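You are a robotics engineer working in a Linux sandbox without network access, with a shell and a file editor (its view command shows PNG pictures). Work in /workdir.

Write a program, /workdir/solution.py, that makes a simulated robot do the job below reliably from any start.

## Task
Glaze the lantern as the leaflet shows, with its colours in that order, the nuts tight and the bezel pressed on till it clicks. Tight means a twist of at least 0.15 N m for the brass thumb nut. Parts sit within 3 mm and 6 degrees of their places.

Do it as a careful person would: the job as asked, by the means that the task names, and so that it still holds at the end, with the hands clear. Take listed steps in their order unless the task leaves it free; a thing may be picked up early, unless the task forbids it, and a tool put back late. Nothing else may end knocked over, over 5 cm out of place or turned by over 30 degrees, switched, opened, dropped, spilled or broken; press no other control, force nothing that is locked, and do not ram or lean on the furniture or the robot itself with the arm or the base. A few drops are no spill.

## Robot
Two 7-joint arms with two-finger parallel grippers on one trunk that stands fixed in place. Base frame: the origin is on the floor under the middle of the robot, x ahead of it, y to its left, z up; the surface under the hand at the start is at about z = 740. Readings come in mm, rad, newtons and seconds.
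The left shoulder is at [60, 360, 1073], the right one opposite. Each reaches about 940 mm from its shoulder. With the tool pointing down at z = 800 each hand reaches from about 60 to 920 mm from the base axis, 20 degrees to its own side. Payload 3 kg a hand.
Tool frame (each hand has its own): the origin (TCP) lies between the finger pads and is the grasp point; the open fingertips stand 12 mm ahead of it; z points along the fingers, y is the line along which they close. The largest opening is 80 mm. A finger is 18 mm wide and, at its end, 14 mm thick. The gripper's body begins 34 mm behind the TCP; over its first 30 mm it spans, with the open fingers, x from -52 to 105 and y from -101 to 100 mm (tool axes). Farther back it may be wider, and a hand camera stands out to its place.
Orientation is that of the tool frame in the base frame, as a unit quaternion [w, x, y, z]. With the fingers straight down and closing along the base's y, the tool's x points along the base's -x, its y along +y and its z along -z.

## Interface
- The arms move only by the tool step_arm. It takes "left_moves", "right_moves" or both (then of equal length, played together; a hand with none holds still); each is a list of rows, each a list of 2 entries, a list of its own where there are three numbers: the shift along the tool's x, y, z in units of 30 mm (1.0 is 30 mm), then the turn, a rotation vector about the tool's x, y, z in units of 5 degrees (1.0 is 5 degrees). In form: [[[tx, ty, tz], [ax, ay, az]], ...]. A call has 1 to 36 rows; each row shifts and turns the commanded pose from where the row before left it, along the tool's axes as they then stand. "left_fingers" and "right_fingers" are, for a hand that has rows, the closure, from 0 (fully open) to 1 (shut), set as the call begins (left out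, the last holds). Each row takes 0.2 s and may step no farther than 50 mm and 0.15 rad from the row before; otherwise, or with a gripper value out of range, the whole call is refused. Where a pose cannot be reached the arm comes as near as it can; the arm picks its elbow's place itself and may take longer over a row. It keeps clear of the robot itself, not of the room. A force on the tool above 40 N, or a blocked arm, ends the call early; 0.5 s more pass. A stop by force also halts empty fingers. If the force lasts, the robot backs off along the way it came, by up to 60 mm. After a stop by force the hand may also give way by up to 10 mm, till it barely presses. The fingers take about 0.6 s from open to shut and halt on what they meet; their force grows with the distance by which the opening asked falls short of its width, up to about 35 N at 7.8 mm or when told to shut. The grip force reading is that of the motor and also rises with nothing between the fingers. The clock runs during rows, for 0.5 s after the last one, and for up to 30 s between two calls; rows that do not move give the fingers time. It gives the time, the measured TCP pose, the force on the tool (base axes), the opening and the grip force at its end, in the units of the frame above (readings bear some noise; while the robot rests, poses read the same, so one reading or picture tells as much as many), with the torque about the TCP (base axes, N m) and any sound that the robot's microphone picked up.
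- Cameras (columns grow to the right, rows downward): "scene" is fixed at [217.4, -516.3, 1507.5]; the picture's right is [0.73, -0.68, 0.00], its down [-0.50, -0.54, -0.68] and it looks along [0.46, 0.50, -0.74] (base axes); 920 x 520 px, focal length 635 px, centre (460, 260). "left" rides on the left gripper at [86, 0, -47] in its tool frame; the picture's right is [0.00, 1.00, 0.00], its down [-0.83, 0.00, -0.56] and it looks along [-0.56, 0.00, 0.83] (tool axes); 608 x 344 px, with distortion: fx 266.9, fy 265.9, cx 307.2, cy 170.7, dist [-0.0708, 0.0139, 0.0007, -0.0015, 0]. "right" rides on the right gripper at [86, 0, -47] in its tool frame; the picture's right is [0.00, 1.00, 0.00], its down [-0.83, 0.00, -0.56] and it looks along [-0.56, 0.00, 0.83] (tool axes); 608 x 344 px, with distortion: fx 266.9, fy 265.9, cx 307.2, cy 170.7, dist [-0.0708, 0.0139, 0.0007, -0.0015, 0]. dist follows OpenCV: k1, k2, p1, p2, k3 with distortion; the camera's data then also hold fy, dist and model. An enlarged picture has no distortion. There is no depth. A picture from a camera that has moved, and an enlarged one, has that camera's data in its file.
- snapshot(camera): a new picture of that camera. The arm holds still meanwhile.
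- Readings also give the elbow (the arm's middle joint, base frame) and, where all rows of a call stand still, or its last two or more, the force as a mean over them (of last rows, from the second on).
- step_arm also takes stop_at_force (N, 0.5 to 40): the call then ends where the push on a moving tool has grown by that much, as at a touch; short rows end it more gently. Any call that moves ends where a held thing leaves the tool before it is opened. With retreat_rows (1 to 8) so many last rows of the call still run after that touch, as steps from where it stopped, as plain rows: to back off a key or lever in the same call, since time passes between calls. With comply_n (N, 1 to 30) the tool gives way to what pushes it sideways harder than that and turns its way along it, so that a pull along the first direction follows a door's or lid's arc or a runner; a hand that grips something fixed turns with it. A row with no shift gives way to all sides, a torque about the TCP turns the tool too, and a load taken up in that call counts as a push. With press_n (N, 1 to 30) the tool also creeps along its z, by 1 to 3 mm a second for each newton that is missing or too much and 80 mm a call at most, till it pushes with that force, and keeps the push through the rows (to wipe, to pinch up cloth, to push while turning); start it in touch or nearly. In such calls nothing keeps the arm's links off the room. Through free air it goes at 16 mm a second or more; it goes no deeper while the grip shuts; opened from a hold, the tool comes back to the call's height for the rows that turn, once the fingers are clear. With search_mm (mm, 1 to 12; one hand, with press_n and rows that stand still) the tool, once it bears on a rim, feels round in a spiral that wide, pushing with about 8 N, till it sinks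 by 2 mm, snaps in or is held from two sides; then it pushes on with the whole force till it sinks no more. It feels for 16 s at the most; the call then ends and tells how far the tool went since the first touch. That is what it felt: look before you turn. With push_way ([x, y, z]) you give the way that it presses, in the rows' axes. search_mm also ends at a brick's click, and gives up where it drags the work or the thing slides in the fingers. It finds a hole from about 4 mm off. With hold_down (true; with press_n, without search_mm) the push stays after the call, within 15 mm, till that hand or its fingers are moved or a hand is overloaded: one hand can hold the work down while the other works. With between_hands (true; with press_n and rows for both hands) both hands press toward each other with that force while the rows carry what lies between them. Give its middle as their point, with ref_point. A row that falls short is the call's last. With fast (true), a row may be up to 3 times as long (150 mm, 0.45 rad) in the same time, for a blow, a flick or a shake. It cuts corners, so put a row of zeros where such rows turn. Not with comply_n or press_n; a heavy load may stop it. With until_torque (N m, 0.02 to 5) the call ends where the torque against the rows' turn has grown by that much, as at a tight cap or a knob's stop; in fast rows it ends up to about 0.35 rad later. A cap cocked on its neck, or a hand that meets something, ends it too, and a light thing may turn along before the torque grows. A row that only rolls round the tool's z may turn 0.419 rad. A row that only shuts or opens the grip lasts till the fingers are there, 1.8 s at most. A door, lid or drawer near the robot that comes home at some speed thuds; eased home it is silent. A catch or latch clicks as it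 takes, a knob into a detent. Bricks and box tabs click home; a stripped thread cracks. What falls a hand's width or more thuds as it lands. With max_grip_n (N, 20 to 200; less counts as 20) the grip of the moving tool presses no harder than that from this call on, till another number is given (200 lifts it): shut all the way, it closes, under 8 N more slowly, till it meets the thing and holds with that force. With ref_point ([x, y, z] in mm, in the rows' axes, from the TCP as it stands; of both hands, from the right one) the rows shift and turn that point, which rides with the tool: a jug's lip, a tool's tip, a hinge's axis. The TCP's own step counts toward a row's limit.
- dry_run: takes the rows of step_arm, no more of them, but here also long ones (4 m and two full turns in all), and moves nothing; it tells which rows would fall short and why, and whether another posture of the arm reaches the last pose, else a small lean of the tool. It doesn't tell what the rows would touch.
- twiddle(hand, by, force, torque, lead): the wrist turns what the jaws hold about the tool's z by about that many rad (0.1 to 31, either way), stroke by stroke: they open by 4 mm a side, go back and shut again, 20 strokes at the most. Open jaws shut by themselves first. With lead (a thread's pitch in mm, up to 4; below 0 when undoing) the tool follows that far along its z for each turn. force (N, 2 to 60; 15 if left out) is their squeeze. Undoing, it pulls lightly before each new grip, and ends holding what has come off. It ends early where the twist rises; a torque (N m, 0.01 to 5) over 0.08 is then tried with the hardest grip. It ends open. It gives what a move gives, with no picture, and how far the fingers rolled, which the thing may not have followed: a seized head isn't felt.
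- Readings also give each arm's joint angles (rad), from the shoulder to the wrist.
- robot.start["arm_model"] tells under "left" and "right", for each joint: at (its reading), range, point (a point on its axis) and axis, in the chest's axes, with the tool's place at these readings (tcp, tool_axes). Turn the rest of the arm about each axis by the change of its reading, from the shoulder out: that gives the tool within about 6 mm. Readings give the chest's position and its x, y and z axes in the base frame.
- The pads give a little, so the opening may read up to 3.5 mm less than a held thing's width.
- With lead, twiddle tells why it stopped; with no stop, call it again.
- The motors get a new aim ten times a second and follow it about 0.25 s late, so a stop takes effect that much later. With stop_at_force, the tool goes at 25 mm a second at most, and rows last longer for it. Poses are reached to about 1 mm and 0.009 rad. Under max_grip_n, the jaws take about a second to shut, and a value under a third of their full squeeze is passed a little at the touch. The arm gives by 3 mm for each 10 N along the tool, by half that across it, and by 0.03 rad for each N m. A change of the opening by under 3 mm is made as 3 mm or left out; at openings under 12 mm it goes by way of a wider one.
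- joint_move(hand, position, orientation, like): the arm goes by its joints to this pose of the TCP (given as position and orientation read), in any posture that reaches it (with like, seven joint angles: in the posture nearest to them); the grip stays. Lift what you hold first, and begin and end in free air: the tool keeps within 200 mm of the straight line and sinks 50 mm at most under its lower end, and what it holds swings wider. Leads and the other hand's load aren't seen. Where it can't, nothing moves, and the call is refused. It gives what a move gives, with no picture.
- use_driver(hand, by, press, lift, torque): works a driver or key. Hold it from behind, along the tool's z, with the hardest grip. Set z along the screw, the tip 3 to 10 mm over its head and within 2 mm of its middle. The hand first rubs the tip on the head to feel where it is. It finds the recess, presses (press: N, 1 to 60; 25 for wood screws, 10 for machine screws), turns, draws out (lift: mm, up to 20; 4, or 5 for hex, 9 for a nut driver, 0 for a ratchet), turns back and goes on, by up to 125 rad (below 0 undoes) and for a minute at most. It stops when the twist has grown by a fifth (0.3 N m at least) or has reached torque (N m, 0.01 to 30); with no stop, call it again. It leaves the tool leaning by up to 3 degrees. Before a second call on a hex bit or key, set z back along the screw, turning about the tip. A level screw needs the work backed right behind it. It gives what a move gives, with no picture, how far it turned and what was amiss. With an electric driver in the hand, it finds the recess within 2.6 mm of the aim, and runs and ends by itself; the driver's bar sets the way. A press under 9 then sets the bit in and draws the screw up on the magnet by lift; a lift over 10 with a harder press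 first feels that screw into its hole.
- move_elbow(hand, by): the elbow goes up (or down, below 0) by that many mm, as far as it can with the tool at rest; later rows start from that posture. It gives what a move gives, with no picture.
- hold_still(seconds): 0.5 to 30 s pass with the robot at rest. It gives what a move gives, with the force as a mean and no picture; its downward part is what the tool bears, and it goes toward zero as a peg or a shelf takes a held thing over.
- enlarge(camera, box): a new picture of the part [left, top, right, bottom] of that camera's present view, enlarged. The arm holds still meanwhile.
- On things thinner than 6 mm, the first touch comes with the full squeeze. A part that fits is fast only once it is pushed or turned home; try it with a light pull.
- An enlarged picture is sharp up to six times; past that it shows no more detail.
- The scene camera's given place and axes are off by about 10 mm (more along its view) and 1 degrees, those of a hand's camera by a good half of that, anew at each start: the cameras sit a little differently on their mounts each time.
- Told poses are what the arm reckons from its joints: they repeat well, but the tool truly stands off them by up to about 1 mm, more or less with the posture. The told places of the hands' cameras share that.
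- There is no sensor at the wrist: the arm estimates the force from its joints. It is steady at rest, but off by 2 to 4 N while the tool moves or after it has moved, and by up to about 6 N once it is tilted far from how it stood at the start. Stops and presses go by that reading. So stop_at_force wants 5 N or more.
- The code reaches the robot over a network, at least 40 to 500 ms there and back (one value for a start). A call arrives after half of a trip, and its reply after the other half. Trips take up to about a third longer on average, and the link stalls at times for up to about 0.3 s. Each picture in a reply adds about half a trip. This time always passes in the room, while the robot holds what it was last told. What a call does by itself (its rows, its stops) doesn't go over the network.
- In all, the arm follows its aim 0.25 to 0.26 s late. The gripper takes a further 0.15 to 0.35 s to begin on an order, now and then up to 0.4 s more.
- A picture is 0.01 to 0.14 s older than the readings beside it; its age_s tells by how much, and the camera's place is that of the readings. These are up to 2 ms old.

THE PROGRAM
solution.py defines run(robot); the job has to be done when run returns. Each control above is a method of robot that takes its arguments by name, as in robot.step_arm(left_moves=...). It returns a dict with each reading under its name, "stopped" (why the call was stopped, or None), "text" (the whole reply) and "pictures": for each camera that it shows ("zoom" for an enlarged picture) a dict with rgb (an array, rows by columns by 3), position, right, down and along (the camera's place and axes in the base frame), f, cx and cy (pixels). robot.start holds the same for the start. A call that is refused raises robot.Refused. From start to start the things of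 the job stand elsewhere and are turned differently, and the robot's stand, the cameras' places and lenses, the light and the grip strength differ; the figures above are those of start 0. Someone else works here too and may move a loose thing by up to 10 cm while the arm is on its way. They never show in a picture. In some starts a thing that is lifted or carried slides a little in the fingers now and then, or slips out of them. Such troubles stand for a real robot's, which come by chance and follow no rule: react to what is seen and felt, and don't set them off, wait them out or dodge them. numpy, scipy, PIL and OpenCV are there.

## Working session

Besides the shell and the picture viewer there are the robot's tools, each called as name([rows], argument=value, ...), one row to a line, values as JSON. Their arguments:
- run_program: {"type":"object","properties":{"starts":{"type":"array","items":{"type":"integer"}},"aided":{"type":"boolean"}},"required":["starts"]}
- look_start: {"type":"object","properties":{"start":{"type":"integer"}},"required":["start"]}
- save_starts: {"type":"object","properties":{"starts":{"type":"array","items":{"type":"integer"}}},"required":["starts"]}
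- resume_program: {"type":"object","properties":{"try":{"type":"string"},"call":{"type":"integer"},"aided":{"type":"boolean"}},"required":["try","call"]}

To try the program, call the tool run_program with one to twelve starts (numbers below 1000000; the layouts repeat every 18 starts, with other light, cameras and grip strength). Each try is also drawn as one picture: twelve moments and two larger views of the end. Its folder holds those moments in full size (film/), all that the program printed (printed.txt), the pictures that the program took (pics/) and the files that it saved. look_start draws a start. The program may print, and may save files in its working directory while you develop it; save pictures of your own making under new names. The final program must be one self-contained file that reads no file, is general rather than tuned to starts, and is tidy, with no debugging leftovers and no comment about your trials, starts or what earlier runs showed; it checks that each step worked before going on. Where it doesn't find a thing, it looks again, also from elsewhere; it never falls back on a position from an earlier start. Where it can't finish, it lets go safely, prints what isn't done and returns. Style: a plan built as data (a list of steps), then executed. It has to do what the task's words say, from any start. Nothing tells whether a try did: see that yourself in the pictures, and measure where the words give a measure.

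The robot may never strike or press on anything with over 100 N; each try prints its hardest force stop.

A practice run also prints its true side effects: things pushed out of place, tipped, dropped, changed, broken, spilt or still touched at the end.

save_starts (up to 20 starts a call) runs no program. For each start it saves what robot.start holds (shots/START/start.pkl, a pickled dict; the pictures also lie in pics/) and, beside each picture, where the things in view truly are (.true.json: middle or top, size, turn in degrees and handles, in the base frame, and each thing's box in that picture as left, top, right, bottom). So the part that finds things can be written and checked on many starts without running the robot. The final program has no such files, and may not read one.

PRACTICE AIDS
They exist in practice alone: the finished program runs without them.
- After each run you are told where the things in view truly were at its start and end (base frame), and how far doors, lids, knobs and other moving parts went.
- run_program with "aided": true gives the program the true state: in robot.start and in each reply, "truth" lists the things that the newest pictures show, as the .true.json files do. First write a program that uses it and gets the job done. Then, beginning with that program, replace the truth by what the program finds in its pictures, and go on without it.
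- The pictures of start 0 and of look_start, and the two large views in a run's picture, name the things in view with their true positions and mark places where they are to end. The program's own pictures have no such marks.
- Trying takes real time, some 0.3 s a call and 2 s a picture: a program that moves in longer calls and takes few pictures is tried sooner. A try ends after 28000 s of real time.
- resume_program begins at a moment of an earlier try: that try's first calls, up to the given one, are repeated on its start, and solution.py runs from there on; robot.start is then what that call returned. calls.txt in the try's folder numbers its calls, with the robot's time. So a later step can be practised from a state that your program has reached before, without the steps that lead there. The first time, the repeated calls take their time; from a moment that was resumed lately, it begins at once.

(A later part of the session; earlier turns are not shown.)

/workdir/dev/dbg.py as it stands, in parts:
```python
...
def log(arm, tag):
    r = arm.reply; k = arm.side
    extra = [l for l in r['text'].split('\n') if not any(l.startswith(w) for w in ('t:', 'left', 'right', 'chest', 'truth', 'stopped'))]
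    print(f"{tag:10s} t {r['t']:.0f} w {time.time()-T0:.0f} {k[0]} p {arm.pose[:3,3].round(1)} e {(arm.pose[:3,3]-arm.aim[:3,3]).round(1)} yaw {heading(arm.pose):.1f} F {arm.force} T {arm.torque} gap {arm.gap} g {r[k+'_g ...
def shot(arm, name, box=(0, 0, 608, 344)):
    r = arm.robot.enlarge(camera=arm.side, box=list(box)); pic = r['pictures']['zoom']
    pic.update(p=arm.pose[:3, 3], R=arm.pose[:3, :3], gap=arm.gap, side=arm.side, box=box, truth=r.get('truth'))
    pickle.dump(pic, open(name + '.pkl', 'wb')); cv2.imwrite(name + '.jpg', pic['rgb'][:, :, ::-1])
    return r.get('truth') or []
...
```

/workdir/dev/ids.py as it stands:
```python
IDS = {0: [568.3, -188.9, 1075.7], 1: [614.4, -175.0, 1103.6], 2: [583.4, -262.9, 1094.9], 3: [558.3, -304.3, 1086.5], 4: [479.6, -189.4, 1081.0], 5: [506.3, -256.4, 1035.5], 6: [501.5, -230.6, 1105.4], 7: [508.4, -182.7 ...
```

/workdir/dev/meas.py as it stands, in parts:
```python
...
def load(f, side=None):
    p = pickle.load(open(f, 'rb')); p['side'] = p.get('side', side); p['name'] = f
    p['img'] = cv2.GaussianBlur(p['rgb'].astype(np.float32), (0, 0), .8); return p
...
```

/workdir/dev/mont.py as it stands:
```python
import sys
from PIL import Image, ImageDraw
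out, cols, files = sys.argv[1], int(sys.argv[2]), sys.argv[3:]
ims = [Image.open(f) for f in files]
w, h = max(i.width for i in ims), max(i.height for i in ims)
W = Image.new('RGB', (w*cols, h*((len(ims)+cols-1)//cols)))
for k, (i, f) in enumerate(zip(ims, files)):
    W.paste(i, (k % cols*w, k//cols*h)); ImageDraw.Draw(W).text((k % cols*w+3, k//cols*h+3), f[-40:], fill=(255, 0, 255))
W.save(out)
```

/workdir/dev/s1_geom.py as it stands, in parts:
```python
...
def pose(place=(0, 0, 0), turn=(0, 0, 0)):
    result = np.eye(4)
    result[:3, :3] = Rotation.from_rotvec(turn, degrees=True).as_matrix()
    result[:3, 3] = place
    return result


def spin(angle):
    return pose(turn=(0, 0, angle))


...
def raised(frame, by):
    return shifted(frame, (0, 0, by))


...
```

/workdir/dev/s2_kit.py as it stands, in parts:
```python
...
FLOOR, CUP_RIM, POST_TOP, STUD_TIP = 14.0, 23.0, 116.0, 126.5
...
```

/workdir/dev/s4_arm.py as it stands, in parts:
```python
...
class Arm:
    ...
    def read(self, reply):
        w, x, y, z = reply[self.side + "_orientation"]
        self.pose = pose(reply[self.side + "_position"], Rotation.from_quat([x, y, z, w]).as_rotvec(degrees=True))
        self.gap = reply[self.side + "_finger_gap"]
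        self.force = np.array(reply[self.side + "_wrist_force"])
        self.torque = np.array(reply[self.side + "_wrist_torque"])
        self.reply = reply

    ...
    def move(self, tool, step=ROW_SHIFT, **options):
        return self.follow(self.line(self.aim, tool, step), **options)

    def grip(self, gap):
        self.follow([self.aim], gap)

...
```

```bash
cd /workdir; cat > dev/lg.sh <<'EOF'
#!/bin/bash
sed -E "s/ w [0-9]+ / /; s/\{'size': \[[^]]*\], //; s/stopped in row ([0-9]+) \((left|right) hand\)/S\1/; s/: the force on the tool changed by as much.*commanded pose now li?/ force/; s/ +/ /g" $1 | grep -vE "^(left|right|chest|look|lift|t:|\]|gap:|fingers rolled|strokes|stopped:|, |0\.)" | cut -c1-${2:-200}
EOF
chmod +x dev/lg.sh; dev/lg.sh runs/011_start1/log.txt 230 | grep -v "^grip" | head -48; echo; dev/lg.sh runs/011_start4/log.txt 230| grep -v "^grip" | head -75
```

```text
start 1 [ 770. -100. 760.]
===== roof right cost 0.3 drop 0.0 tilt 0 from [ 798. -345. 760.]
 truth pre lantern roof [0. 0. 0.] 'yaw': -90.0, 'tilt': 0, 'foot_top_z': [760.0, 798.0]}
down t 8 r p [ 798.8 -345.8 797.8] e [ 0.8 -0.8 0.5] yaw 60.1 F [-0.3 -0.5 1.7] T [-0.04 0.02 0.14] gap 69.0 g 0.0 
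shut t 10 r p [ 798.3 -345.7 797.3] e [ 0.3 -0.7 0. ] yaw 60.0 F [-0.4 1.2 0.2] T [-0.22 0. -0.02] gap 51.4 g 26.6 
hover t 14 r p [ 769.3 -100.3 930.9] e [-0.5 0.1 -0.9] yaw 60.2 F [ 0.9 -2.2 -2.3] T [ 0.05 0.16 -0.07] gap 51.4 g 27.0 
 truth hover lantern roof [ 0.6 -1.1 0.4] 'yaw': -90.0, 'tilt': 0, 'foot_top_z': [894.0, 933.0]}
in t 16 r p [ 769.9 -100.6 913.1] e [ 0.1 -0.2 2.8] yaw 60.2 F [-0.7 -0.3 4. ] T [-0.08 0.28 0.14] gap 51.4 g 26.8 
 above seat [ 0.1 -0.2 -0.2]
open t 17 r p [ 769.9 -100.5 913.2] e [ 0.1 -0.1 2.9] yaw 60.2 F [0. 0.2 0.8] T [-0.2 0.05 0.13] gap 59.4 g 0.2 
 truth after lantern roof [ 0. -1. 0.] 'yaw': -90.0, 'tilt': 0, 'foot_top_z': [876.0, 914.0]}
===== nut right cost 0.3 drop 0.0 tilt 0 from [ 620. -155. 760.]
down t 28 r p [ 620.1 -155.6 777.4] e [ 0.1 -0.6 0.1] yaw 60.0 F [-1.8 0.2 0.5] T [-0.27 -0.11 0.08] gap 34.4 g 0.1 
shut t 29 r p [ 620.1 -155.7 777.2] e [ 0.1 -0.7 -0.1] yaw 60.0 F [-2.4 0.2 0.6] T [-0.28 -0.13 0.07] gap 21.2 g 27.0 
hover t 34 r p [ 769.6 -171.1 912.5] e [-0.3 -0.6 0.8] yaw 75.0 F [-3. -0.7 0.9] T [-0.04 -0.21 0. ] gap 21.2 g 26.9 
in t 35 r p [ 769.7 -170.6 902.2] e [0. 0. 0.] yaw 75.0 F [-1.2 -0.3 3.1] T [ 0.06 -0.19 0.23] gap 20.8 g 27.1 S4 force 
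 above seat [-0.2 -0.1 6. ]
turn t 40 r p [ 769.8 -168.3 902. ] e [-0.2 1. 0.2] yaw -74.7 F [1.7 2. 0.1] T [-0.15 -0.09 0.11] gap 20.8 g 27.2 
 above seat [-0.1 2.2 5.8]
turn t 49 r p [ 769.6 -168.2 902.1] e [-0.4 1.1 0.7] yaw -74.9 F [ 0.7 0.4 -0.5] T [-0.04 -0.16 -0.01] gap 20.4 g 27.4 
 above seat [-0.3 2.3 5.9]
turn t 59 r p [ 769.4 -169.4 901.6] e [-0.6 -0.1 0.6] yaw -74.7 F [ 3.4 -1.9 -0.1] T [-0.06 -0.12 0.05] gap 20.4 g 26.7 
 above seat [-0.5 1.1 5.4]
turn t 68 r p [ 769.3 -168.7 902. ] e [-0.7 0.6 1.5] yaw -74.7 F [ 4.2 -2.9 2. ] T [-0.07 0.1 0. ] gap 20.4 g 27.4 
 above seat [-0.6 1.8 5.8]
turn t 81 r p [ 769. -169.2 901.9] e [-1. 0.1 1.8] yaw -74.5 F [ 1.6 -4. 2.5] T [-0.1 -0.06 0.07] gap 20.4 g 27.6 
 above seat [-0.9 1.3 5.7]
turn t 91 r p [ 768.8 -169.5 901.7] e [-1.2 -0.2 2. ] yaw -74.2 F [ 0.2 -4.1 1.9] T [-0.1 -0.28 -0.12] gap 20.4 g 27.0 
 above seat [-1.1 1. 5.5]
turn t 101 r p [ 768.3 -170.4 901.3] e [-1.7 -1.1 2. ] yaw -74.2 F [-0.7 -6.3 0.7] T [ 0.02 -0.22 0.03] gap 20.4 g 27.2 
 above seat [-1.6 0.1 5.1]
turn t 110 r p [ 767.9 -170.8 901.8] e [-2.1 -1.5 2.9] yaw -74.0 F [ 0.9 -6.7 1.1] T [-0.21 0.11 -0.01] gap 20.4 g 26.9 
 above seat [-2. -0.3 5.6]
turn t 121 r p [ 767.7 -171.4 901.8] e [-2.3 -2.1 3.3] yaw -74.3 F [-2.5 -7. 1.4] T [-0.31 0.04 -0.01] gap 20.4 g 27.0 
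 above seat [-2.2 -0.9 5.6]
turn t 130 r p [ 767.2 -171.4 902. ] e [-2.8 -2.1 4. ] yaw -74.0 F [-0.9 -9.7 2.7] T [-0.29 -0.1 0.03] gap 20.4 g 26.9 
 above seat [-2.7 -0.9 5.8]
turn t 141 r p [ 770.5 -173.6 901.3] e [-4. -2.8 -1.1] yaw -73.9 F [-13.9 -7.5 1.9] T [-0.21 0.26 0.13] gap 20.4 g 26.1 
 above seat [ 0.6 -3.1 5.1]
turn t 150 r p [ 770.1 -173.4 902.3] e [-4.4 -2.6 0.3] yaw -73.9 F [-16.1 -8.3 3.5] T [-0.16 -0.03 0.27] gap 20.4 g 27.3 
 above seat [ 0.2 -2.9 6.1]
turn t 161 r p [ 771. -176. 902.7] e [0. 0. 0.] yaw -73.7 F [-15.7 -12.2 4.8] T [-0.34 -0.16 0.08] gap 20.4 g 27.2 
 above seat [ 1.1 -5.5 6.5]
turn t 171 r p [ 775.4 -190.7 904.6] e [0. 0. 0.] yaw -74.0 F [ 5.6 -14.2 5.1] T [-0.24 0.16 0.12] gap 0.0 g 18.6 
 above seat [ 5.5 -20.2 8.4]
open t 177 r p [ 775.1 -144.6 906.1] e [ 3.8 -4.4 0.4] yaw 77.1 F [ 8. -5.1 2.1] T [-0.27 0.01 0.05] gap 28.4 g 0.2 
===== nut left cost 1.3 drop 0.0 tilt 0 from [ 620. -100. 760.]
down t 192 l p [ 619.9 -100.7 832.8] e [0. 0. 0.] yaw -29.8 F [-0.9 1.8 3. ] T [-0.35 -0.11 0.07] gap 34.0 g 0.1 S3 force ['stops so far: 1, the hardest at 40 N']

start 4 [ 770. -100. 760.]
===== roof right cost 0.3 drop 0.0 tilt 0 from [ 798. -345. 760.]
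 truth pre lantern roof [0. 0. 0.] 'yaw': -90.0, 'tilt': 0, 'foot_top_z': [760.0, 798.0]}
down t 8 r p [ 798.6 -345.1 797.6] e [ 0.6 -0.1 0.3] yaw 59.7 F [1.7 1.5 2.1] T [-0.16 0.19 0.18] gap 69.1 g 0.0 
shut t 10 r p [ 798.7 -344.9 796.8] e [ 0.7 0.1 -0.5] yaw 60.0 F [-1.5 2.4 0.9] T [-0.21 0.04 -0.07] gap 51.2 g 40.0 
hover t 14 r p [770.1 -99.2 931.6] e [0. 0.3 0.3] yaw 60.1 F [ 0.1 0.6 -4.6] T [-0.04 0.12 -0.08] gap 51.2 g 40.4 
 truth hover lantern roof [-0. 0.7 0.2] 'yaw': -89.0, 'tilt': 0, 'foot_top_z': [895.0, 933.0]}
in t 16 r p [770.4 -99.8 912.8] e [0. 0. 0.] yaw 59.8 F [-0.2 -1.6 -1.9] T [ 0.08 -0.07 0.09] gap 51.2 g 39.6 S5 force 
 above seat [ 0.3 -0.3 0. ]
open t 17 r p [770.5 -98.8 912.7] e [ 0.1 1. -0.1] yaw 60.0 F [ 0.3 -0.3 1. ] T [-0.04 0.04 0.12] gap 59.2 g 0.0 
 truth after lantern roof [0. 1. 0.] 'yaw': -90.0, 'tilt': 0, 'foot_top_z': [876.0, 914.0]}
===== roundel right cost 17.3 drop 5.6 tilt 20 from [750. 100. 778.]
 truth pre red glass roundel [ 0. 0. -0.1] 'yaw': 0.0, 'tilt': 0, 'foot_top_z': [778.0, 783.0]}
down t 26 r p [748.2 100.2 790.4] e [-0.8 0.5 -0.8] yaw 15.0 F [0.6 0.9 2.2] T [-0.1 0.21 0.21] gap 63.2 g 0.1 
shut t 27 r p [748.5 99.7 790.8] e [-0.5 -0. -0.4] yaw 15.0 F [1.3 1.2 1.7] T [-0.12 0.25 0.16] gap 43.0 g 40.0 
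hover t 32 r p [ 768.9 -101.1 935.2] e [-0.3 0.2 0.1] yaw 60.3 F [1.5 2.3 0.3] T [-0.18 0.19 0.11] gap 43.0 g 40.0 
 truth hover red glass roundel [-0.7 -0.1 0.5] 'yaw': 45.0, 'tilt': 0, 'foot_top_z': [922.0, 927.0]}
in t 33 r p [ 769. -100.9 929.5] e [-0.2 0.4 1.8] yaw 60.2 F [1.9 1. 4.8] T [-0.26 0.33 0.14] gap 43.0 g 39.7 
 above seat [-0.2 0.4 5.4]
open t 34 r p [ 768.7 -100.9 927.2] e [-0.5 0.4 -0.5] yaw 60.3 F [2.4 2.6 1.2] T [-0.28 0.31 0.11] gap 53.1 g 0.0 
 truth after red glass roundel [-1. 1. 0.6] 'yaw': 45.0, 'tilt': 0, 'foot_top_z': [912.0, 917.0]}
===== bezel left cost 12.3 drop 0.0 tilt 20 from [842. 75. 760.]
down t 47 l p [841.2 75.4 777.5] e [-0.3 -0.5 -0.2] yaw -59.8 F [-0.7 -0.3 1.9] T [ 0.27 -0.04 0.01] gap 75.0 g 0.1 
shut t 49 l p [841.3 75.5 777.6] e [-0.2 -0.4 -0.1] yaw -60.1 F [-0.4 0.1 1. ] T [ 0.13 -0.11 0.1 ] gap 58.2 g 40.0 
hover t 53 l p [ 768.8 -100.1 941.1] e [-0.5 -0.5 -0.5] yaw -30.4 F [-0.2 1.1 0.5] T [ 0.02 0.17 -0.05] gap 58.2 g 39.7 
in t 55 l p [769.4 -99.5 919.2] e [0. 0. 0.] yaw -30.4 F [0.2 1.1 1.1] T [0.08 0.02 0.04] gap 58.2 g 40.5 S6 force 
 above seat [0.1 0.1 1.6]
press t 58 l p [769.6 -99.5 919.2] e [0. 0. 0.] yaw -30.4 F [0.1 1.1 2.4] T [0.11 0.06 0.02] gap 58.2 g 40.2 S10 force 
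 above seat [0.3 0.1 1.6]
S10 forcees on the row's line, as far along as the tool got
press t 61 l p [769.8 -99.6 918.9] e [0. 0. 0.] yaw -30.3 F [-0.3 3. 15.2] T [ 0.04 0.2 -0.05] gap 58.2 g 40.1 
 above seat [0.5 0. 1.3]
press t 64 l p [770.2 -99.8 915.8] e [0. 0. 0.] yaw -30.0 F [-2.7 4.7 25.9] T [ 0.09 0.09 -0.02] gap 58.0 g 39.6 ['heard: snap']
 above seat [ 0.9 -0.2 -1.8]
heard: snap
open t 66 l p [ 770.5 -100. 915.7] e [ 0.3 -0.2 -0.1] yaw -30.0 F [ 0.3 -0.4 0.3] T [ 0.15 -0.01 -0.08] gap 67.0 g 0.1 
===== nut right cost 4.1 drop 0.0 tilt 15 from [ 620. -155. 760.]
down t 81 r p [ 620.4 -155.3 778.8] e [0.8 0.4 1.3] yaw 60.3 F [0.2 0. 2.3] T [0. 0.17 0.04] gap 34.0 g 0.1 
shut t 82 r p [ 620.4 -155.4 778.6] e [0.8 0.3 1.1] yaw 60.3 F [0.6 0. 2.3] T [-0.02 0.22 0.06] gap 21.0 g 40.5 
hover t 87 r p [831. -64.5 914.3] e [0.6 0.5 1.2] yaw 45.7 F [ 0.4 1.8 -0.4] T [-0.15 0.14 0.1 ] gap 21.0 g 39.7 
in t 89 r p [831.1 -65.1 904. ] e [0. 0. 0.] yaw 45.7 F [ 1.1 -0.3 2.4] T [0.07 0.34 0.25] gap 21.0 g 39.9 S4 force 
 above seat [ 0.7 -0.1 6.4]
turn t 91 r p [831.1 -65. 903.9] e [0.2 0.4 0. ] yaw -4.6 F [-0.4 0.5 0.7] T [-0.15 -0.01 0.13] gap 21.0 g 40.2 
 above seat [0.7 0. 6.3]
turn t 97 r p [831.2 -64.8 903.8] e [0.3 0.6 0.1] yaw -4.6 F [ 3. -0.2 0.2] T [-0.22 -0.1 -0.09] gap 20.6 g 40.1 
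 above seat [0.8 0.2 6.2]
turn t 103 r p [831.2 -64.5 903.8] e [0.3 0.9 0.2] yaw -4.6 F [ 6.5 -0.8 1.4] T [-0.08 0.41 -0.01] gap 21.0 g 40.2 
 above seat [0.8 0.5 6.2]
turn t 109 r p [830.5 -64.3 903.8] e [-0.4 1.1 0.4] yaw -4.6 F [ 4.2 -0.5 0.6] T [-0.19 0.13 0. ] gap 20.4 g 39.5 
 above seat [0.1 0.7 6.2]
turn t 115 r p [830.2 -64.2 903.8] e [-0.7 1.2 0.5] yaw -4.6 F [4.2 0.6 1.3] T [-0.2 0.2 -0.03] gap 21.0 g 40.3 
 above seat [-0.2 0.8 6.2]
turn t 121 r p [829.5 -63.9 903.4] e [-1.4 1.5 0.2] yaw -4.9 F [ 4. 2.1 -1.6] T [-0.13 0.06 -0.08] gap 20.8 g 40.1 
 above seat [-0.9 1.1 5.8]
turn t 128 r p [829.8 -63.1 903.3] e [-1.1 2.3 0.3] yaw -5.0 F [ 7.5 2.1 -1.2] T [-0.11 0.02 -0.16] gap 20.4 g 39.6 
 above seat [-0.6 1.9 5.7]
turn t 135 r p [828.7 -62.7 902.8] e [-2.2 2.7 -0.1] yaw -5.0 F [6.8 0.9 0.4] T [0.11 0.16 0.03] gap 21.0 g 40.1 
 above seat [-1.7 2.3 5.2]
turn t 141 r p [827.6 -62.2 902.9] e [-3.3 3.2 0.2] yaw -4.9 F [-0.8 4. 0.5] T [-0.03 -0.18 0.04] gap 20.4 g 40.0 
 above seat [-2.8 2.8 5.3]
turn t 147 r p [827.7 -62.2 903.2] e [-3.2 3.2 0.6] yaw -4.9 F [7.6 5. 0.3] T [0.08 0.05 0.02] gap 21.0 g 39.7 
 above seat [-2.7 2.8 5.6]
turn t 154 r p [827. -61.7 902.6] e [-3.9 3.7 0.1] yaw -4.9 F [ 2.7 5.4 -1.1] T [-0.13 0.15 0.07] gap 20.8 g 40.7 
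 above seat [-3.4 3.3 5. ]
turn t 160 r p [827. -61.5 902.5] e [-3.9 3.9 0.2] yaw -4.6 F [ 5.7 4.3 -0.6] T [-0.1 -0.2 -0.01] gap 20.4 g 40.3 
 above seat [-3.4 3.5 4.9]
open t 165 r p [826.9 -63. 902.4] e [-4.2 2.1 0.1] yaw 45.1 F [ 0.3 0.3 -1.1] T [-0.05 0.01 0.01] gap 30.0 g 0.1 
```

```bash
cd /workdir; dev/lg.sh runs/011_start1/log.txt 110 | grep -E "^(grip|turn)" | head -16; echo; dev/lg.sh runs/011_start4/log.txt 110| grep -E "^(grip|turn)" | head -12; for s in 2 3 5 7 8 10 11 12 6; do echo "#### $s"; dev/lg.sh runs/011_start$s/log.txt 150 | awk '/=====/{printf "\n%s %s %s d%s t%s: ",$2,$3,$4,$(NF>14?8:7),""} /truth hover/{sub(/.*truth hover [a-z ]*/,"");sub(/.foot_top.*/,"");printf "H%s",$0} /above seat/{sub(/ above seat/,"");printf " S%s",$0} /truth after/{sub(/.*truth after [a-z ]*/,"");sub(/.yaw.*/,"");printf " A%s",$0} /LOST|MOVED|heard/{printf " !!%s",$0}'; echo; done | sed "s/'yaw'/y/g; s/'tilt'/t/g"
```

```text
turn t 40 r p [ 769.8 -168.3 902. ] e [-0.2 1. 0.2] yaw -74.7 F [1.7 2. 0.1] T [-0.15 -0.09 0.11] gap 20.8 g 2
grip t 45 r p [ 769.3 -170.8 902.7] e [-0.4 -0.2 0.9] yaw 75.2 F [-0.8 -0.9 1.4] T [-0.07 -0.22 0.05] gap 20.4
turn t 49 r p [ 769.6 -168.2 902.1] e [-0.4 1.1 0.7] yaw -74.9 F [ 0.7 0.4 -0.5] T [-0.04 -0.16 -0.01] gap 20.
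grip t 54 r p [ 769.5 -170.1 901.9] e [-0.2 0.5 0.5] yaw 75.1 F [-0.5 -3.1 1.2] T [ 0.02 -0.23 -0.01] gap 20.6
turn t 59 r p [ 769.4 -169.4 901.6] e [-0.6 -0.1 0.6] yaw -74.7 F [ 3.4 -1.9 -0.1] T [-0.06 -0.12 0.05] gap 20
grip t 63 r p [ 769.4 -169.6 902.3] e [-0.3 1. 1.3] yaw 75.2 F [-0.4 -2. 0.5] T [-0.04 -0.25 0.02] gap 20.8 g 
turn t 68 r p [ 769.3 -168.7 902. ] e [-0.7 0.6 1.5] yaw -74.7 F [ 4.2 -2.9 2. ] T [-0.07 0.1 0. ] gap 20.4 g 
grip t 74 r p [ 769.1 -169.2 902.3] e [-0.6 1.4 1.8] yaw 75.5 F [1.2 1.6 1.3] T [-0.3 -0.26 -0.04] gap 20.8 g 
turn t 81 r p [ 769. -169.2 901.9] e [-1. 0.1 1.8] yaw -74.5 F [ 1.6 -4. 2.5] T [-0.1 -0.06 0.07] gap 20.4 g 2
grip t 85 r p [ 769. -169.1 902.1] e [-0.7 1.5 2. ] yaw 75.7 F [ 0. -1.1 0.8] T [-0.12 -0.38 -0.03] gap 20.8 g
turn t 91 r p [ 768.8 -169.5 901.7] e [-1.2 -0.2 2. ] yaw -74.2 F [ 0.2 -4.1 1.9] T [-0.1 -0.28 -0.12] gap 20.
grip t 96 r p [ 768.9 -168.7 901.6] e [-0.8 1.9 1.9] yaw 75.7 F [ 2.5 -0.5 1.7] T [-0.32 0.12 0. ] gap 20.8 g 
turn t 101 r p [ 768.3 -170.4 901.3] e [-1.7 -1.1 2. ] yaw -74.2 F [-0.7 -6.3 0.7] T [ 0.02 -0.22 0.03] gap 20
grip t 106 r p [ 767.9 -168.5 902. ] e [-1.8 2.1 2.7] yaw 76.0 F [-0.2 -1.1 1.6] T [-0.17 -0.19 0.1 ] gap 20.6
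turn t 110 r p [ 767.9 -170.8 901.8] e [-2.1 -1.5 2.9] yaw -74.0 F [ 0.9 -6.7 1.1] T [-0.21 0.11 -0.01] gap 20
grip t 115 r p [ 767.7 -168. 902.1] e [-2. 2.6 3.2] yaw 76.0 F [0.9 0.8 0. ] T [-0.25 -0.22 -0.01] gap 20.6 g 

turn t 91 r p [831.1 -65. 903.9] e [0.2 0.4 0. ] yaw -4.6 F [-0.4 0.5 0.7] T [-0.15 -0.01 0.13] gap 21.0 g 40.
grip t 95 r p [831.1 -64.6 903.9] e [0. 0.5 0. ] yaw 45.4 F [0.7 0.5 1. ] T [-0.22 0.03 -0.04] gap 20.6 g 40.0
turn t 97 r p [831.2 -64.8 903.8] e [0.3 0.6 0.1] yaw -4.6 F [ 3. -0.2 0.2] T [-0.22 -0.1 -0.09] gap 20.6 g 40
grip t 101 r p [831.1 -64.5 903.9] e [0. 0.6 0.2] yaw 45.1 F [ 3. 0.6 -1.2] T [-0.11 0.17 0.02] gap 21.0 g 39.
turn t 103 r p [831.2 -64.5 903.8] e [0.3 0.9 0.2] yaw -4.6 F [ 6.5 -0.8 1.4] T [-0.08 0.41 -0.01] gap 21.0 g 
grip t 107 r p [830.8 -64.4 903.9] e [-0.3 0.7 0.3] yaw 45.4 F [ 3.1 0.1 -0.3] T [-0.23 0.18 0.01] gap 20.6 g 
turn t 109 r p [830.5 -64.3 903.8] e [-0.4 1.1 0.4] yaw -4.6 F [ 4.2 -0.5 0.6] T [-0.19 0.13 0. ] gap 20.4 g 3
grip t 113 r p [830.3 -64.7 903.9] e [-0.8 0.4 0.5] yaw 45.3 F [ 4.5 1.4 -1.5] T [-0.35 0.1 -0.02] gap 21.0 g 
turn t 115 r p [830.2 -64.2 903.8] e [-0.7 1.2 0.5] yaw -4.6 F [4.2 0.6 1.3] T [-0.2 0.2 -0.03] gap 21.0 g 40.
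grip t 119 r p [829.8 -64.6 903.5] e [-1.3 0.5 0.2] yaw 45.1 F [1.4 1.3 2.6] T [-0.2 0.05 -0.07] gap 20.8 g 39
turn t 121 r p [829.5 -63.9 903.4] e [-1.4 1.5 0.2] yaw -4.9 F [ 4. 2.1 -1.6] T [-0.13 0.06 -0.08] gap 20.8 g 
grip t 126 r p [830.1 -63.6 903.4] e [-1. 1.5 0.2] yaw 45.2 F [ 2.5 -2.5 0.3] T [-0.05 0.01 -0.07] gap 20.4 g 
#### 2

candle right cost d1.9 t: H[0.2 0.7 0.7] y: 0.0, t: 0,  S [ 0.1 -0.5 1.8] A[0. 0. 0.] 
chimney left cost d0.0 t: H[ 0.1 -0. 0.4] y: 15.0, t: 0,  S [-0.7 0.6 -0.1] A[ 0. 1. -0.3] 
orange pane right ddrop t: H[-0.8 0.1 0.5] y: -90.0, t: 0,  S [ 0.2 -0.7 -0.3] A[ 0.4 -1. 0. ] 
green pane right ddrop t: H[-0.1 0.8 -0.4] y: -30.0, t: 0,  S [-0. -0.8 0.2] A[ 0.7 -0.5 0. ] 
frieze right cost d0.0 t: H[ 0. -0.2 -0.6] y: -90.0, t: 0,  S [-0.5 -1.7 31.7] A[-0.6 -3. 15. ] 
frieze right cost d0.0 t: H[0.7 0.2 0.2] y: -30.0, t: 0,  S [-0.1 -0.3 -0.1] A[ 0.7 -0.5 0. ] 
#### 3

candle right cost d1.9 t: H[-0.6 0.8 1.2] y: 0.0, t: 0,  S [ 0.1 -0.5 2.5] A[0. 0. 0.] 
chimney left cost d0.0 t: H[ 0.4 -0.6 0. ] y: 15.0, t: 0,  S [ 0.2 0.7 -0.2] A[ 1. 0. -0.3] 
orange pane right ddrop t: H[-0.3 -0.2 0.5] y: -90.0, t: 0,  S [ 0.1 -0.4 -0. ] A[-0.4 -1. 0. ] 
green pane right ddrop t: H[-0.7 0.5 -0.1] y: -30.0, t: 0,  S [-0.2 -0.3 10.2] A[-0.7 -0.5 0. ] 
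blue pane right ddrop t: H[-0. 0.5 -2.9] y: -150.0, t: 1,  S [-0.3 -0.2 3.8] A[-0.3 0.5 0. ] 
frieze right cost d0.0 t: H[-0.5 -1. -0.2] y: -90.0, t: 0,  S [ 0.4 1.1 -0.1] A[-0.4 1. 0. ] 
frieze right cost d0.0 t: H[-0.6 0.6 -0.4] y: 150.0, t: 0,  S [ 0.4 -0.2 -0.2] A[-0.7 0.5 0. ] 
#### 5

candle right cost d3.0 t: H[ 0.3 -0.7 -3.4] y: 42.0, t: 0,  S [ 0.3 -0.1 4.4] A[ 0. -1. 0.] 
chimney right cost d0.0 t: H[ 0.4 -0.7 0.4] y: 30.0, t: 1,  S [-0.3 0.1 0. ] A[ 0. -1. -0.3] 
orange pane right ddrop t: H[ 0.2 -0.4 -7.5] y: -90.0, t: 0,  S [-0.2 0. 7.4] A[-0.4 0. 0. ] 
green pane right ddrop t: H[ 0.2 -0.5 -0.1] y: -30.0, t: 0,  S [0.2 0.5 0.1] A[-0.7 0.5 0. ] 
blue pane right ddrop t: H[ 0.4 -0.5 -0.9] y: -150.0, t: 0,  S [-0.6 0.2 -0. ] A[-0.3 -0.5 0. ] 
frieze right cost d0.0 t: H[ 0.1 0.6 -0.2] y: -90.0, t: 0,  S [-0. -0.6 -0.3] A[0.6 0. 0. ] 
frieze right cost d0.0 t: H[ 0.2 -0.2 -1.5] y: 150.0, t: 0,  S [-0.1 0.6 1.5] A[ 0.3 -0.5 0. ] 
#### 7

candle left cost d1.9 t: H[0.5 0. 0.3] y: 0.0, t: 0,  S [ 0.3 -0.1 2. ] A[1. 0. 0.] 
chimney left cost d0.0 t: H[ 0.6 0.6 -0.3] y: 0.0, t: 0,  S [ 1.1 -0.3 -0.1] A[ 1. 0. -0.3] 
orange pane right ddrop t: H[0.2 0.8 0. ] y: -90.0, t: 0,  S [ 0.4 -0.1 0.1] A[-0.4 -0. 0. ] 
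green pane right ddrop t: H[ 0.1 -0.2 0.4] y: -30.0, t: 0,  S [-0.1 0.2 -0.1] A[-0.7 0.5 0. ] 
blue pane right ddrop t: H[-0.2 0.6 -0. ] y: -150.0, t: 0,  S [ 0.1 -0.2 0. ] A[-0.3 -0.5 0. ] 
frieze right cost d0.0 t: H[-0. 0.2 0.7] y: -90.0, t: 0,  S [ 0.3 0. -0.4] A[ 0.6 -0. 0. ] 
frieze right cost d0.0 t: H[-0.3 0. 0. ] y: -30.0, t: 0,  S [ 0. -0.4 -0.2] A[ 0.3 -0.5 0. ] 
#### 8

candle right cost d0.9 t: H[0.1 0.4 0.4] y: 0.0, t: 0,  S [ 0.4 -0.3 -0.2] A[1. 0. 0.] 
chimney right cost d0.0 t: H[ 0.1 -0.1 -0.2] y: 15.0, t: 0,  S [-1.1 -0.1 -0.1] A[-1. 0. -0.3] 
orange pane right ddrop t: H[-0.2 -0.1 0.1] y: -90.0, t: 0,  S [-0.4 -0.1 -0.1] A[-0.6 0. 0. ] 
green pane right ddrop t: H[0.1 0.3 0. ] y: -30.0, t: 0,  S [ 0.6 0.2 -0.1] A[ 0.7 -0.5 0. ] 
frieze right cost d0.0 t: H[ 0. 0.1 -0.2] y: -90.0, t: 0,  S [ 0.3 -0.1 -0.2] A[0.4 1. 0. ] 
frieze right cost d0.0 t: H[0.1 0. 0. ] y: 150.0, t: 0,  S [-0. 0.4 -0.2] A[-0.3 0.5 0. ] 
#### 10

candle right cost d3.0 t: H[-0.5 -0.1 0.5] y: 45.0, t: 0,  S [-0.1 0.3 3.1] A[-1. 0. 0.] 
chimney right cost d0.0 t: H[-0.2 0.3 0.4] y: 30.0, t: 1,  S [-0.7 -0.2 -0. ] A[-1. 0. -0.3] 
orange pane right ddrop t: H[0.6 0. 0.3] y: -90.0, t: 0,  S [-0.9 -0.7 -0.1] A[-0.6 -1. 0. ] 
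green pane right ddrop t: H[ 0. -0. 0.6] y: -31.0, t: 1,  S [-0.2 -0.2 -0.1] A[-0.3 0.5 0. ] 
frieze right cost d0.0 t: H[-0.1 -0.8 0.4] y: -90.0, t: 0,  S [ 0.4 -1.3 31.8] A[-0.6 -2. 16. ] 
frieze right cost d0.0 t: H[ 0.1 -0.5 0.4] y: -30.0, t: 0,  S [-0.6 0.2 -0.6] A[-0.3 -0.5 0. ] 
#### 11

candle left cost d0.9 t: H[-0.9 0.5 -2. ] y: 27.0, t: 0,  S [ 0.6 -0.1 2.7] A[0. 0. 0.] 
chimney left cost d0.0 t: H[-0.3 -0.5 0.7] y: 15.0, t: 1,  S [ 0.5 -0. 0.1] A[ 0. 0. -0.3] 
orange pane left ddrop t: H[0.2 0.6 0.4] y: -90.0, t: 0,  S [-0.4 -0.6 -0.1] A[-0.4 -0. 0. ] 
green pane right ddrop t: H[ 0. -0.3 0.3] y: -30.0, t: 0,  S [ 0. 0.9 -0.2] A[-0.7 0.5 0. ] 
blue pane right ddrop t: H[ 0.9 -0.6 -0.5] y: -150.0, t: 0,  S [-0.1 0.2 0.2] A[0.7 0.5 0. ] 
frieze left cost d0.0 t: H[ 0.1 -0.3 0.1] y: -90.0, t: 0,  S [-0.6 -0.3 -0.2] A[-0.4 -0. 0. ] 
frieze right cost d0.0 t: H[-0.4 -0.8 0.4] y: -30.0, t: 0,  S [0. 0.5 0.2] A[-0.7 -0.5 0. ] 
#### 12

candle left cost d0.9 t: H[-0.1 0.7 0.3] y: 30.0, t: 1,  S [ 0.3 -0.2 0.1] A[0. 1. 0.] 
chimney left cost d0.0 t: H[-0.5 1. 1.3] y: 15.0, t: 1,  S [ 0.9 -0.6 -0.2] A[ 1. 0. -0.3] 
orange pane right ddrop t: H[-0.3 -2.4 -9.4] y: -90.0, t: 4,  S [5.000e-01 1.000e-01 1.076e+02] A[-19.6 16. -5. ] 
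green pane left ddrop t: H[-0.7 -0.2 0.4] y: -30.0, t: 0,  S [ 0.6 -0.4 0.1] A[-0.3 -0.5 0. ] 
frieze right cost d0.0 t: 
#### 6

roof right cost d0.0 t: H[ 0.4 -0.2 0.5] y: -90.0, t: 0,  S [ 0.3 0.4 -0.1] A[0. 0. 0.] 
roundel right cost d5.6 t: H[-0.3 -0.2 0.9] y: 45.0, t: 1,  S [0.1 0.1 4.7] A[0. 0. 0.6] 
bezel left cost d0.0 t: 
```

```bash
cd /workdir; tail -4 runs/011_start6/calls.txt | cut -c1-420; tail -3 runs/011_start12/calls.txt | cut -c1-420; dev/lg.sh runs/011_start6/log.txt | tail -3; dev/lg.sh runs/011_start12/log.txt | tail -3; ls runs/011_start6/film runs/011_start6/pics | tail -25 | tr '\n' ' '; python3 dev/mont.py /tmp/m1.png 2 $(ls runs/011_start6/film/* | tail -2) $(ls runs/011_start12/film/* | tail -2)
```

```text
32 57.0 s step_arm
33 59.0 s step_arm
34 60.4 s step_arm
35 62.1 s step_arm
62 130.4 s step_arm
63 132.1 s step_arm
64 135.2 s step_arm
===== bezel left cost 12.3 drop 0.0 tilt 20 from [842. 75. 760.]
down t 57 l p [841.3 75. 778.5] e [-0.2 -0.9 0.8] yaw -60.1 F [-0.1 -0.3 1.2] T [ 0.01 -0.08 -0.11] gap 75.1 g 0.0 
shut t 59 l p [841.3 75.1 778.4] e [-0.2 -0.8 0.7] yaw -60.1 F [ 0.7 -0.3 1.1] T [-0.02 -0.02 -0.13] gap 58.3 g 31.1 
 truth pre leaded frieze [0. 0. 0.] 'yaw': -90.0, 'tilt': 0, 'foot_top_z': [760.0, 790.0]}
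down t 129 r p [ 606.8 -177.1 804.2] e [0. 0. 0.] yaw 89.8 F [1.1 1.6 1.5] T [-0.43 0.04 0.02] gap 20.7 g 0.1 S3 force 
shut t 130 r p [ 606.3 -176.6 804.1] e [-0.5 0.5 -0.1] yaw 89.9 F [0.9 2.2 0.4] T [-0.31 0.04 0. ] gap 1.7 g 32.5 
09_54s.png 10_59s.png 11_62s.png  runs/011_start6/pics: 000_left.json 000_left.png 000_right.json 000_right.png 000_scene.json 000_scene.png 004_zoom.json 004_zoom.png 011_zoom.json 011_zoom.png 018_zoom.json 018_zoom.png 021_zoom.json 021_zoom.png 028_zoom.json 028_zoom.png 034_zoom.json 034_zoom.png 039_zoom.json 039_zoom.png 
```

View /tmp/m1.png

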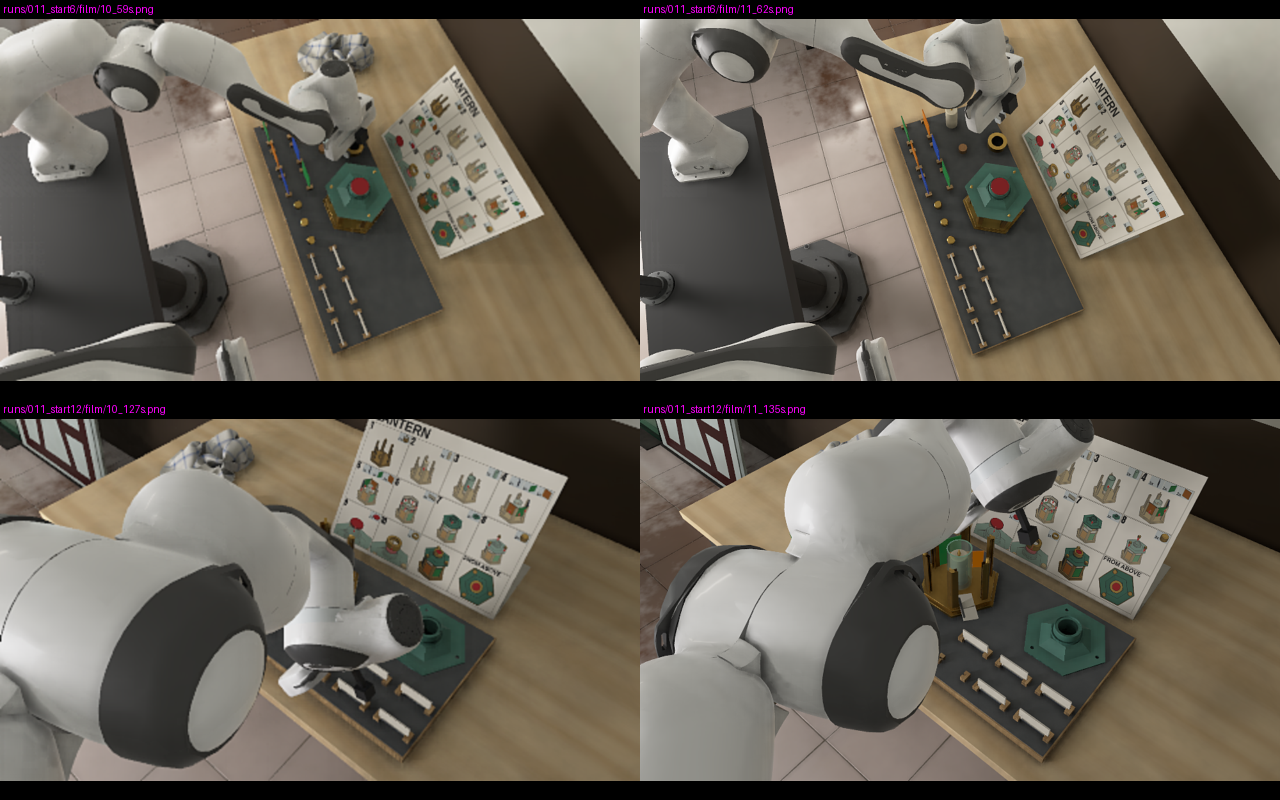

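```bash
cd /workdir
grep "=====" runs/011_start12/log.txt | tail -1; sed -n '17,24p' runs/011_start0/calls.txt
cat > dev/e10.py <<'EOF'
def run(robot):
    sys.stdout = open('log.txt', 'w')
    st = dict(pickle.load(open('/workdir/shots/0/start.pkl', 'rb'))) if False else None
    if 'arm_model' not in robot.start:
        robot.start['arm_model'] = {s: dict(point=[[60, y, 0]]) for s, y in (('left', 360), ('right', -360))}; robot.start['chest position'] = [0, 0, 1073]
    L, A = arms = [Arm(robot, s) for s in ('left', 'right')]
    log(A, 'begin')
    def raw(arm, rows, **kw): arm.read(robot.step_arm(**{arm.side + '_moves': rows}, **kw)); return arm.pose[:3, 3]
    Z = [[0, 0, 0], [0, 0, 0]]
    p0 = raw(L, [Z])
    for d in (.02, .05, .1, .2, .4):
        raw(L, [[[d / 30, 0, 0], [0, 0, 0]]] * 36); raw(L, [[[-1, 0, 0], [0, 0, 0]]]); p = raw(L, [[[1, 0, 0], [0, 0, 0]]]); print('tiny', d, 36 * d, (p - p0).round(1), flush=True); p0 = p
    for kw in (dict(), dict(until_torque=.5), dict(fast=True)):
        for i in range(4):
            raw(L, [[[0, 0, .1 / 30], [0, 0, 1.6]]] * 6, **kw); p = raw(L, [[[0, 0, 0], [0, 0, -1.6]]] * 6, **kw)
        print(kw, 'expect -2.4', (p - p0).round(1), flush=True); p0 = p
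    # strokes
    A.read(L.reply); A.aim = A.pose; log(A, 'again')
    axis = A.pose[:3, 3].copy(); z0 = axis[2]
    def roll(a, step, **kw):
        k = int(np.ceil(abs(a) / step)); raw(A, [[[0, 0, 0], [0, 0, -a / k / 5]]] * k, **kw); A.aim = A.pose if A.reply['stopped'] else A.aim @ spin(-a)
    sweep = 150
    for i in range(20):
        a = A.pose; roll(-sweep, 8 if i > 11 else 23, until_torque=.45); log(A, f'turn{i}'); b = A.pose
        if A.reply['stopped']: break
        A.grip(28); roll(sweep, 23); A.move(raised(A.aim, -sweep / 360)); A.grip(0); log(A, 'grip')
    for tq in (.45, .8):
        roll(-40, 2, until_torque=tq); log(A, f'more{tq}'); print(A.reply['stopped'])
    roll(-40, 2); log(A, 'slip')
    A.grip(30); log(A, 'open'); A.move(raised(A.aim, 50)); print([t for t in shot(A, 'after') if 'nut' in t['name'] or 'roof' in t['name']])
    sys.stdout.flush()
EOF
cat dev/s1_geom.py dev/s2_kit.py dev/s4_arm.py dev/s5_grasp.py dev/layout.py dev/ids.py dev/dbg.py dev/e10.py > solution.py
```

```text
===== frieze right cost 17.2 drop 0.0 w 3 tilt 35 from [ 605. -175.  760.]
17 27.2 s step_arm
18 28.7 s step_arm
19 29.9 s step_arm
20 31.1 s step_arm
21 34.2 s step_arm
22 34.3 s enlarge
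23 35.8 s step_arm
24 35.9 s enlarge
```

resume_program(try="runs/011_start0", call=23, aided=true)

```text
start 0: the program ran to its end; ended at 182 s after 72 calls; force stops 0; side effects: none; picture: runs/012_start0/film.png
truly, at the start (base frame, mm): battery candle middle [750.0, 200.0, 805.0], turned 0.0 degrees; glass chimney middle [842.0, 180.0, 807.0], turned 0.0 degrees; orange lantern pane middle [670.0, 205.0, 795.0], turned -90.0 degrees; leaded frieze middle [670.0, -405.0, 775.0], turned -90.0 degrees; green lantern pane middle [670.0, 25.0, 795.0], turned -90.0 degrees; leaded frieze middle [670.0, -225.0, 775.0], turned -90.0 degrees; blue lantern pane middle [670.0, 115.0, 795.0], turned -90.0 degrees; leaded frieze middle [670.0, -315.0, 775.0], turned -90.0 degrees; orange lantern pane middle [605.0, 115.0, 795.0], turned -90.0 degrees; leaded frieze middle [605.0, -315.0, 775.0], turned -90.0 degrees; green lantern pane middle [605.0, 205.0, 795.0], turned -90.0 degrees; leaded frieze middle [605.0, -405.0, 775.0], turned -90.0 degrees; blue lantern pane middle [605.0, 25.0, 795.0], turned -90.0 degrees; leaded frieze middle [605.0, -225.0, 775.0], turned -90.0 degrees; lantern roof middle [798.0, -345.0, 779.0], turned -90.0 degrees; red glass roundel middle [750.0, 100.0, 780.0], turned 0.0 degrees
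truly, at the end (base frame, mm): battery candle middle [750.0, 200.0, 805.0], turned 0.0 degrees; glass chimney middle [842.0, 180.0, 807.0], turned 0.0 degrees; orange lantern pane middle [670.0, 205.0, 795.0], turned -90.0 degrees; leaded frieze middle [670.0, -405.0, 775.0], turned -90.0 degrees; green lantern pane middle [670.0, 25.0, 795.0], turned -90.0 degrees; leaded frieze middle [670.0, -225.0, 775.0], turned -90.0 degrees; blue lantern pane middle [670.0, 115.0, 795.0], turned -90.0 degrees; leaded frieze middle [670.0, -315.0, 775.0], turned -90.0 degrees; orange lantern pane middle [605.0, 115.0, 795.0], turned -90.0 degrees; leaded frieze middle [605.0, -315.0, 775.0], turned -90.0 degrees; green lantern pane middle [605.0, 205.0, 795.0], turned -90.0 degrees; leaded frieze middle [605.0, -405.0, 775.0], turned -90.0 degrees; blue lantern pane middle [605.0, 25.0, 795.0], turned -90.0 degrees; leaded frieze middle [605.0, -225.0, 775.0], turned -90.0 degrees; lantern roof middle [770.0, -99.0, 895.0], turned -90.0 degrees; red glass roundel middle [750.0, 100.0, 780.0], turned 0.0 degrees
```

```bash
cd /workdir; dev/lg.sh $(ls -d runs/012*)/log.txt 190 | sed -E 's/ e \[[^]]*\]//'
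```

```text
begin t 36 r p [ 770.2 -169.7 901.7] yaw 75.0 F [ 0.3 -0.7 0. ] T [0.24 0.34 0.05] gap 20.8 g 35.3 S4 force 
tiny 0.02 0.72 [-0.4 -0.2 -0.3]
tiny 0.05 1.8 [-3.2 0. 0.1]
tiny 0.1 3.6 [-3.9 0.3 0. ]
tiny 0.2 7.2 [-7.2 -0.3 0.1]
tiny 0.4 14.4 [-14.5 0.1 -0.1]
{} expect -2.4 [ 0.3 0.5 -1.9]
{'until_torque': 0.5} expect -2.4 [-0.4 -0.1 -2.5]
{'fast': True} expect -2.4 [ 0.6 0.2 -2.1]
again t 127 r p [ 770.2 -169.7 901.7] yaw 75.0 F [-0.8 -0.6 0.5] T [0.07 0.1 0. ] gap 20.8 g 34.8 
turn0 t 129 r p [ 770. -170.9 901.2] yaw -74.2 F [ 0.2 -2.8 -0.8] T [0.04 0.11 0.03] gap 20.8 g 35.0 
grip t 134 r p [ 769.8 -169.9 901.2] yaw 75.0 F [-1. -0.6 -0.1] T [0.13 0.19 0.18] gap 20.5 g 34.7 
turn1 t 136 r p [ 769.9 -170.5 900.8] yaw -74.8 F [-2.6 -3.6 -0.6] T [0.16 0.09 0.04] gap 20.5 g 35.3 
grip t 142 r p [ 769.8 -169.7 900.4] yaw 75.2 F [ 1.5 0. -0.8] T [0.22 0.04 0.06] gap 20.5 g 34.6 
turn2 t 144 r p [ 770. -170.5 900.1] yaw -75.3 F [-3.4 -1.3 -1. ] T [0.06 0.06 0.03] gap 20.5 g 34.9 
grip t 149 r p [ 770. -169.4 900. ] yaw 75.2 F [-0.7 -0.8 0.2] T [-0.04 0.1 0.06] gap 20.8 g 35.1 
turn3 t 151 r p [ 769.9 -170.2 899.9] yaw -75.2 F [-2.7 -3.2 -0.8] T [-0.04 0.22 -0.01] gap 20.5 g 35.0 
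grip t 156 r p [ 770. -169.4 900.4] yaw 75.2 F [-1. -1.1 -0.7] T [ 0.1 0.11 -0.01] gap 20.8 g 35.0 
turn4 t 158 r p [ 769.8 -170.4 899.9] yaw -75.0 F [ 0.7 -2.9 -0.8] T [0.14 0.12 0.14] gap 20.5 g 35.1 
grip t 163 r p [ 769.9 -169.5 899.8] yaw 75.2 F [-1.1 -0.5 -1.2] T [0.2 0.05 0.04] gap 20.8 g 35.3 
turn5 t 165 r p [ 769.4 -170.1 899.4] yaw -21.2 F [-0.5 -0.7 0.6] T [-0.01 0.22 -0.01] gap 20.5 g 35.2 S5: the torque grew by the amount asked; the commanded pose is now the mea
more0.45 t 170 r p [ 769.5 -169.9 899.2] yaw -61.0 F [-0.8 -1.9 0.1] T [ 0.17 -0.05 0.07] gap 20.5 g 34.5 
None
more0.8 t 174 r p [ 769.8 -169.9 899.1] yaw -100.8 F [ 0.4 -0.1 -0.2] T [ 0.14 0.27 -0.06] gap 20.5 g 34.9 
None
slip t 179 r p [ 769.9 -170.8 899.5] yaw -133.3 F [ 2.9 -2.7 -0.3] T [0.17 0.17 0.08] gap 20.5 g 34.9 
open t 180 r p [ 769.4 -170. 899.5] yaw -133.3 F [ 0.3 -0.6 -0.9] T [ 0.14 0.21 -0.05] gap 30.4 g 0.0 
[{'name': 'lantern roof', 'centre': [770.0, -99.0, 895.0], 'size': [174.0, 151.0, 38.0], 'yaw': -90.0, 'tilt': 0, 'foot_top_z': [876.0, 914.0]}]
```

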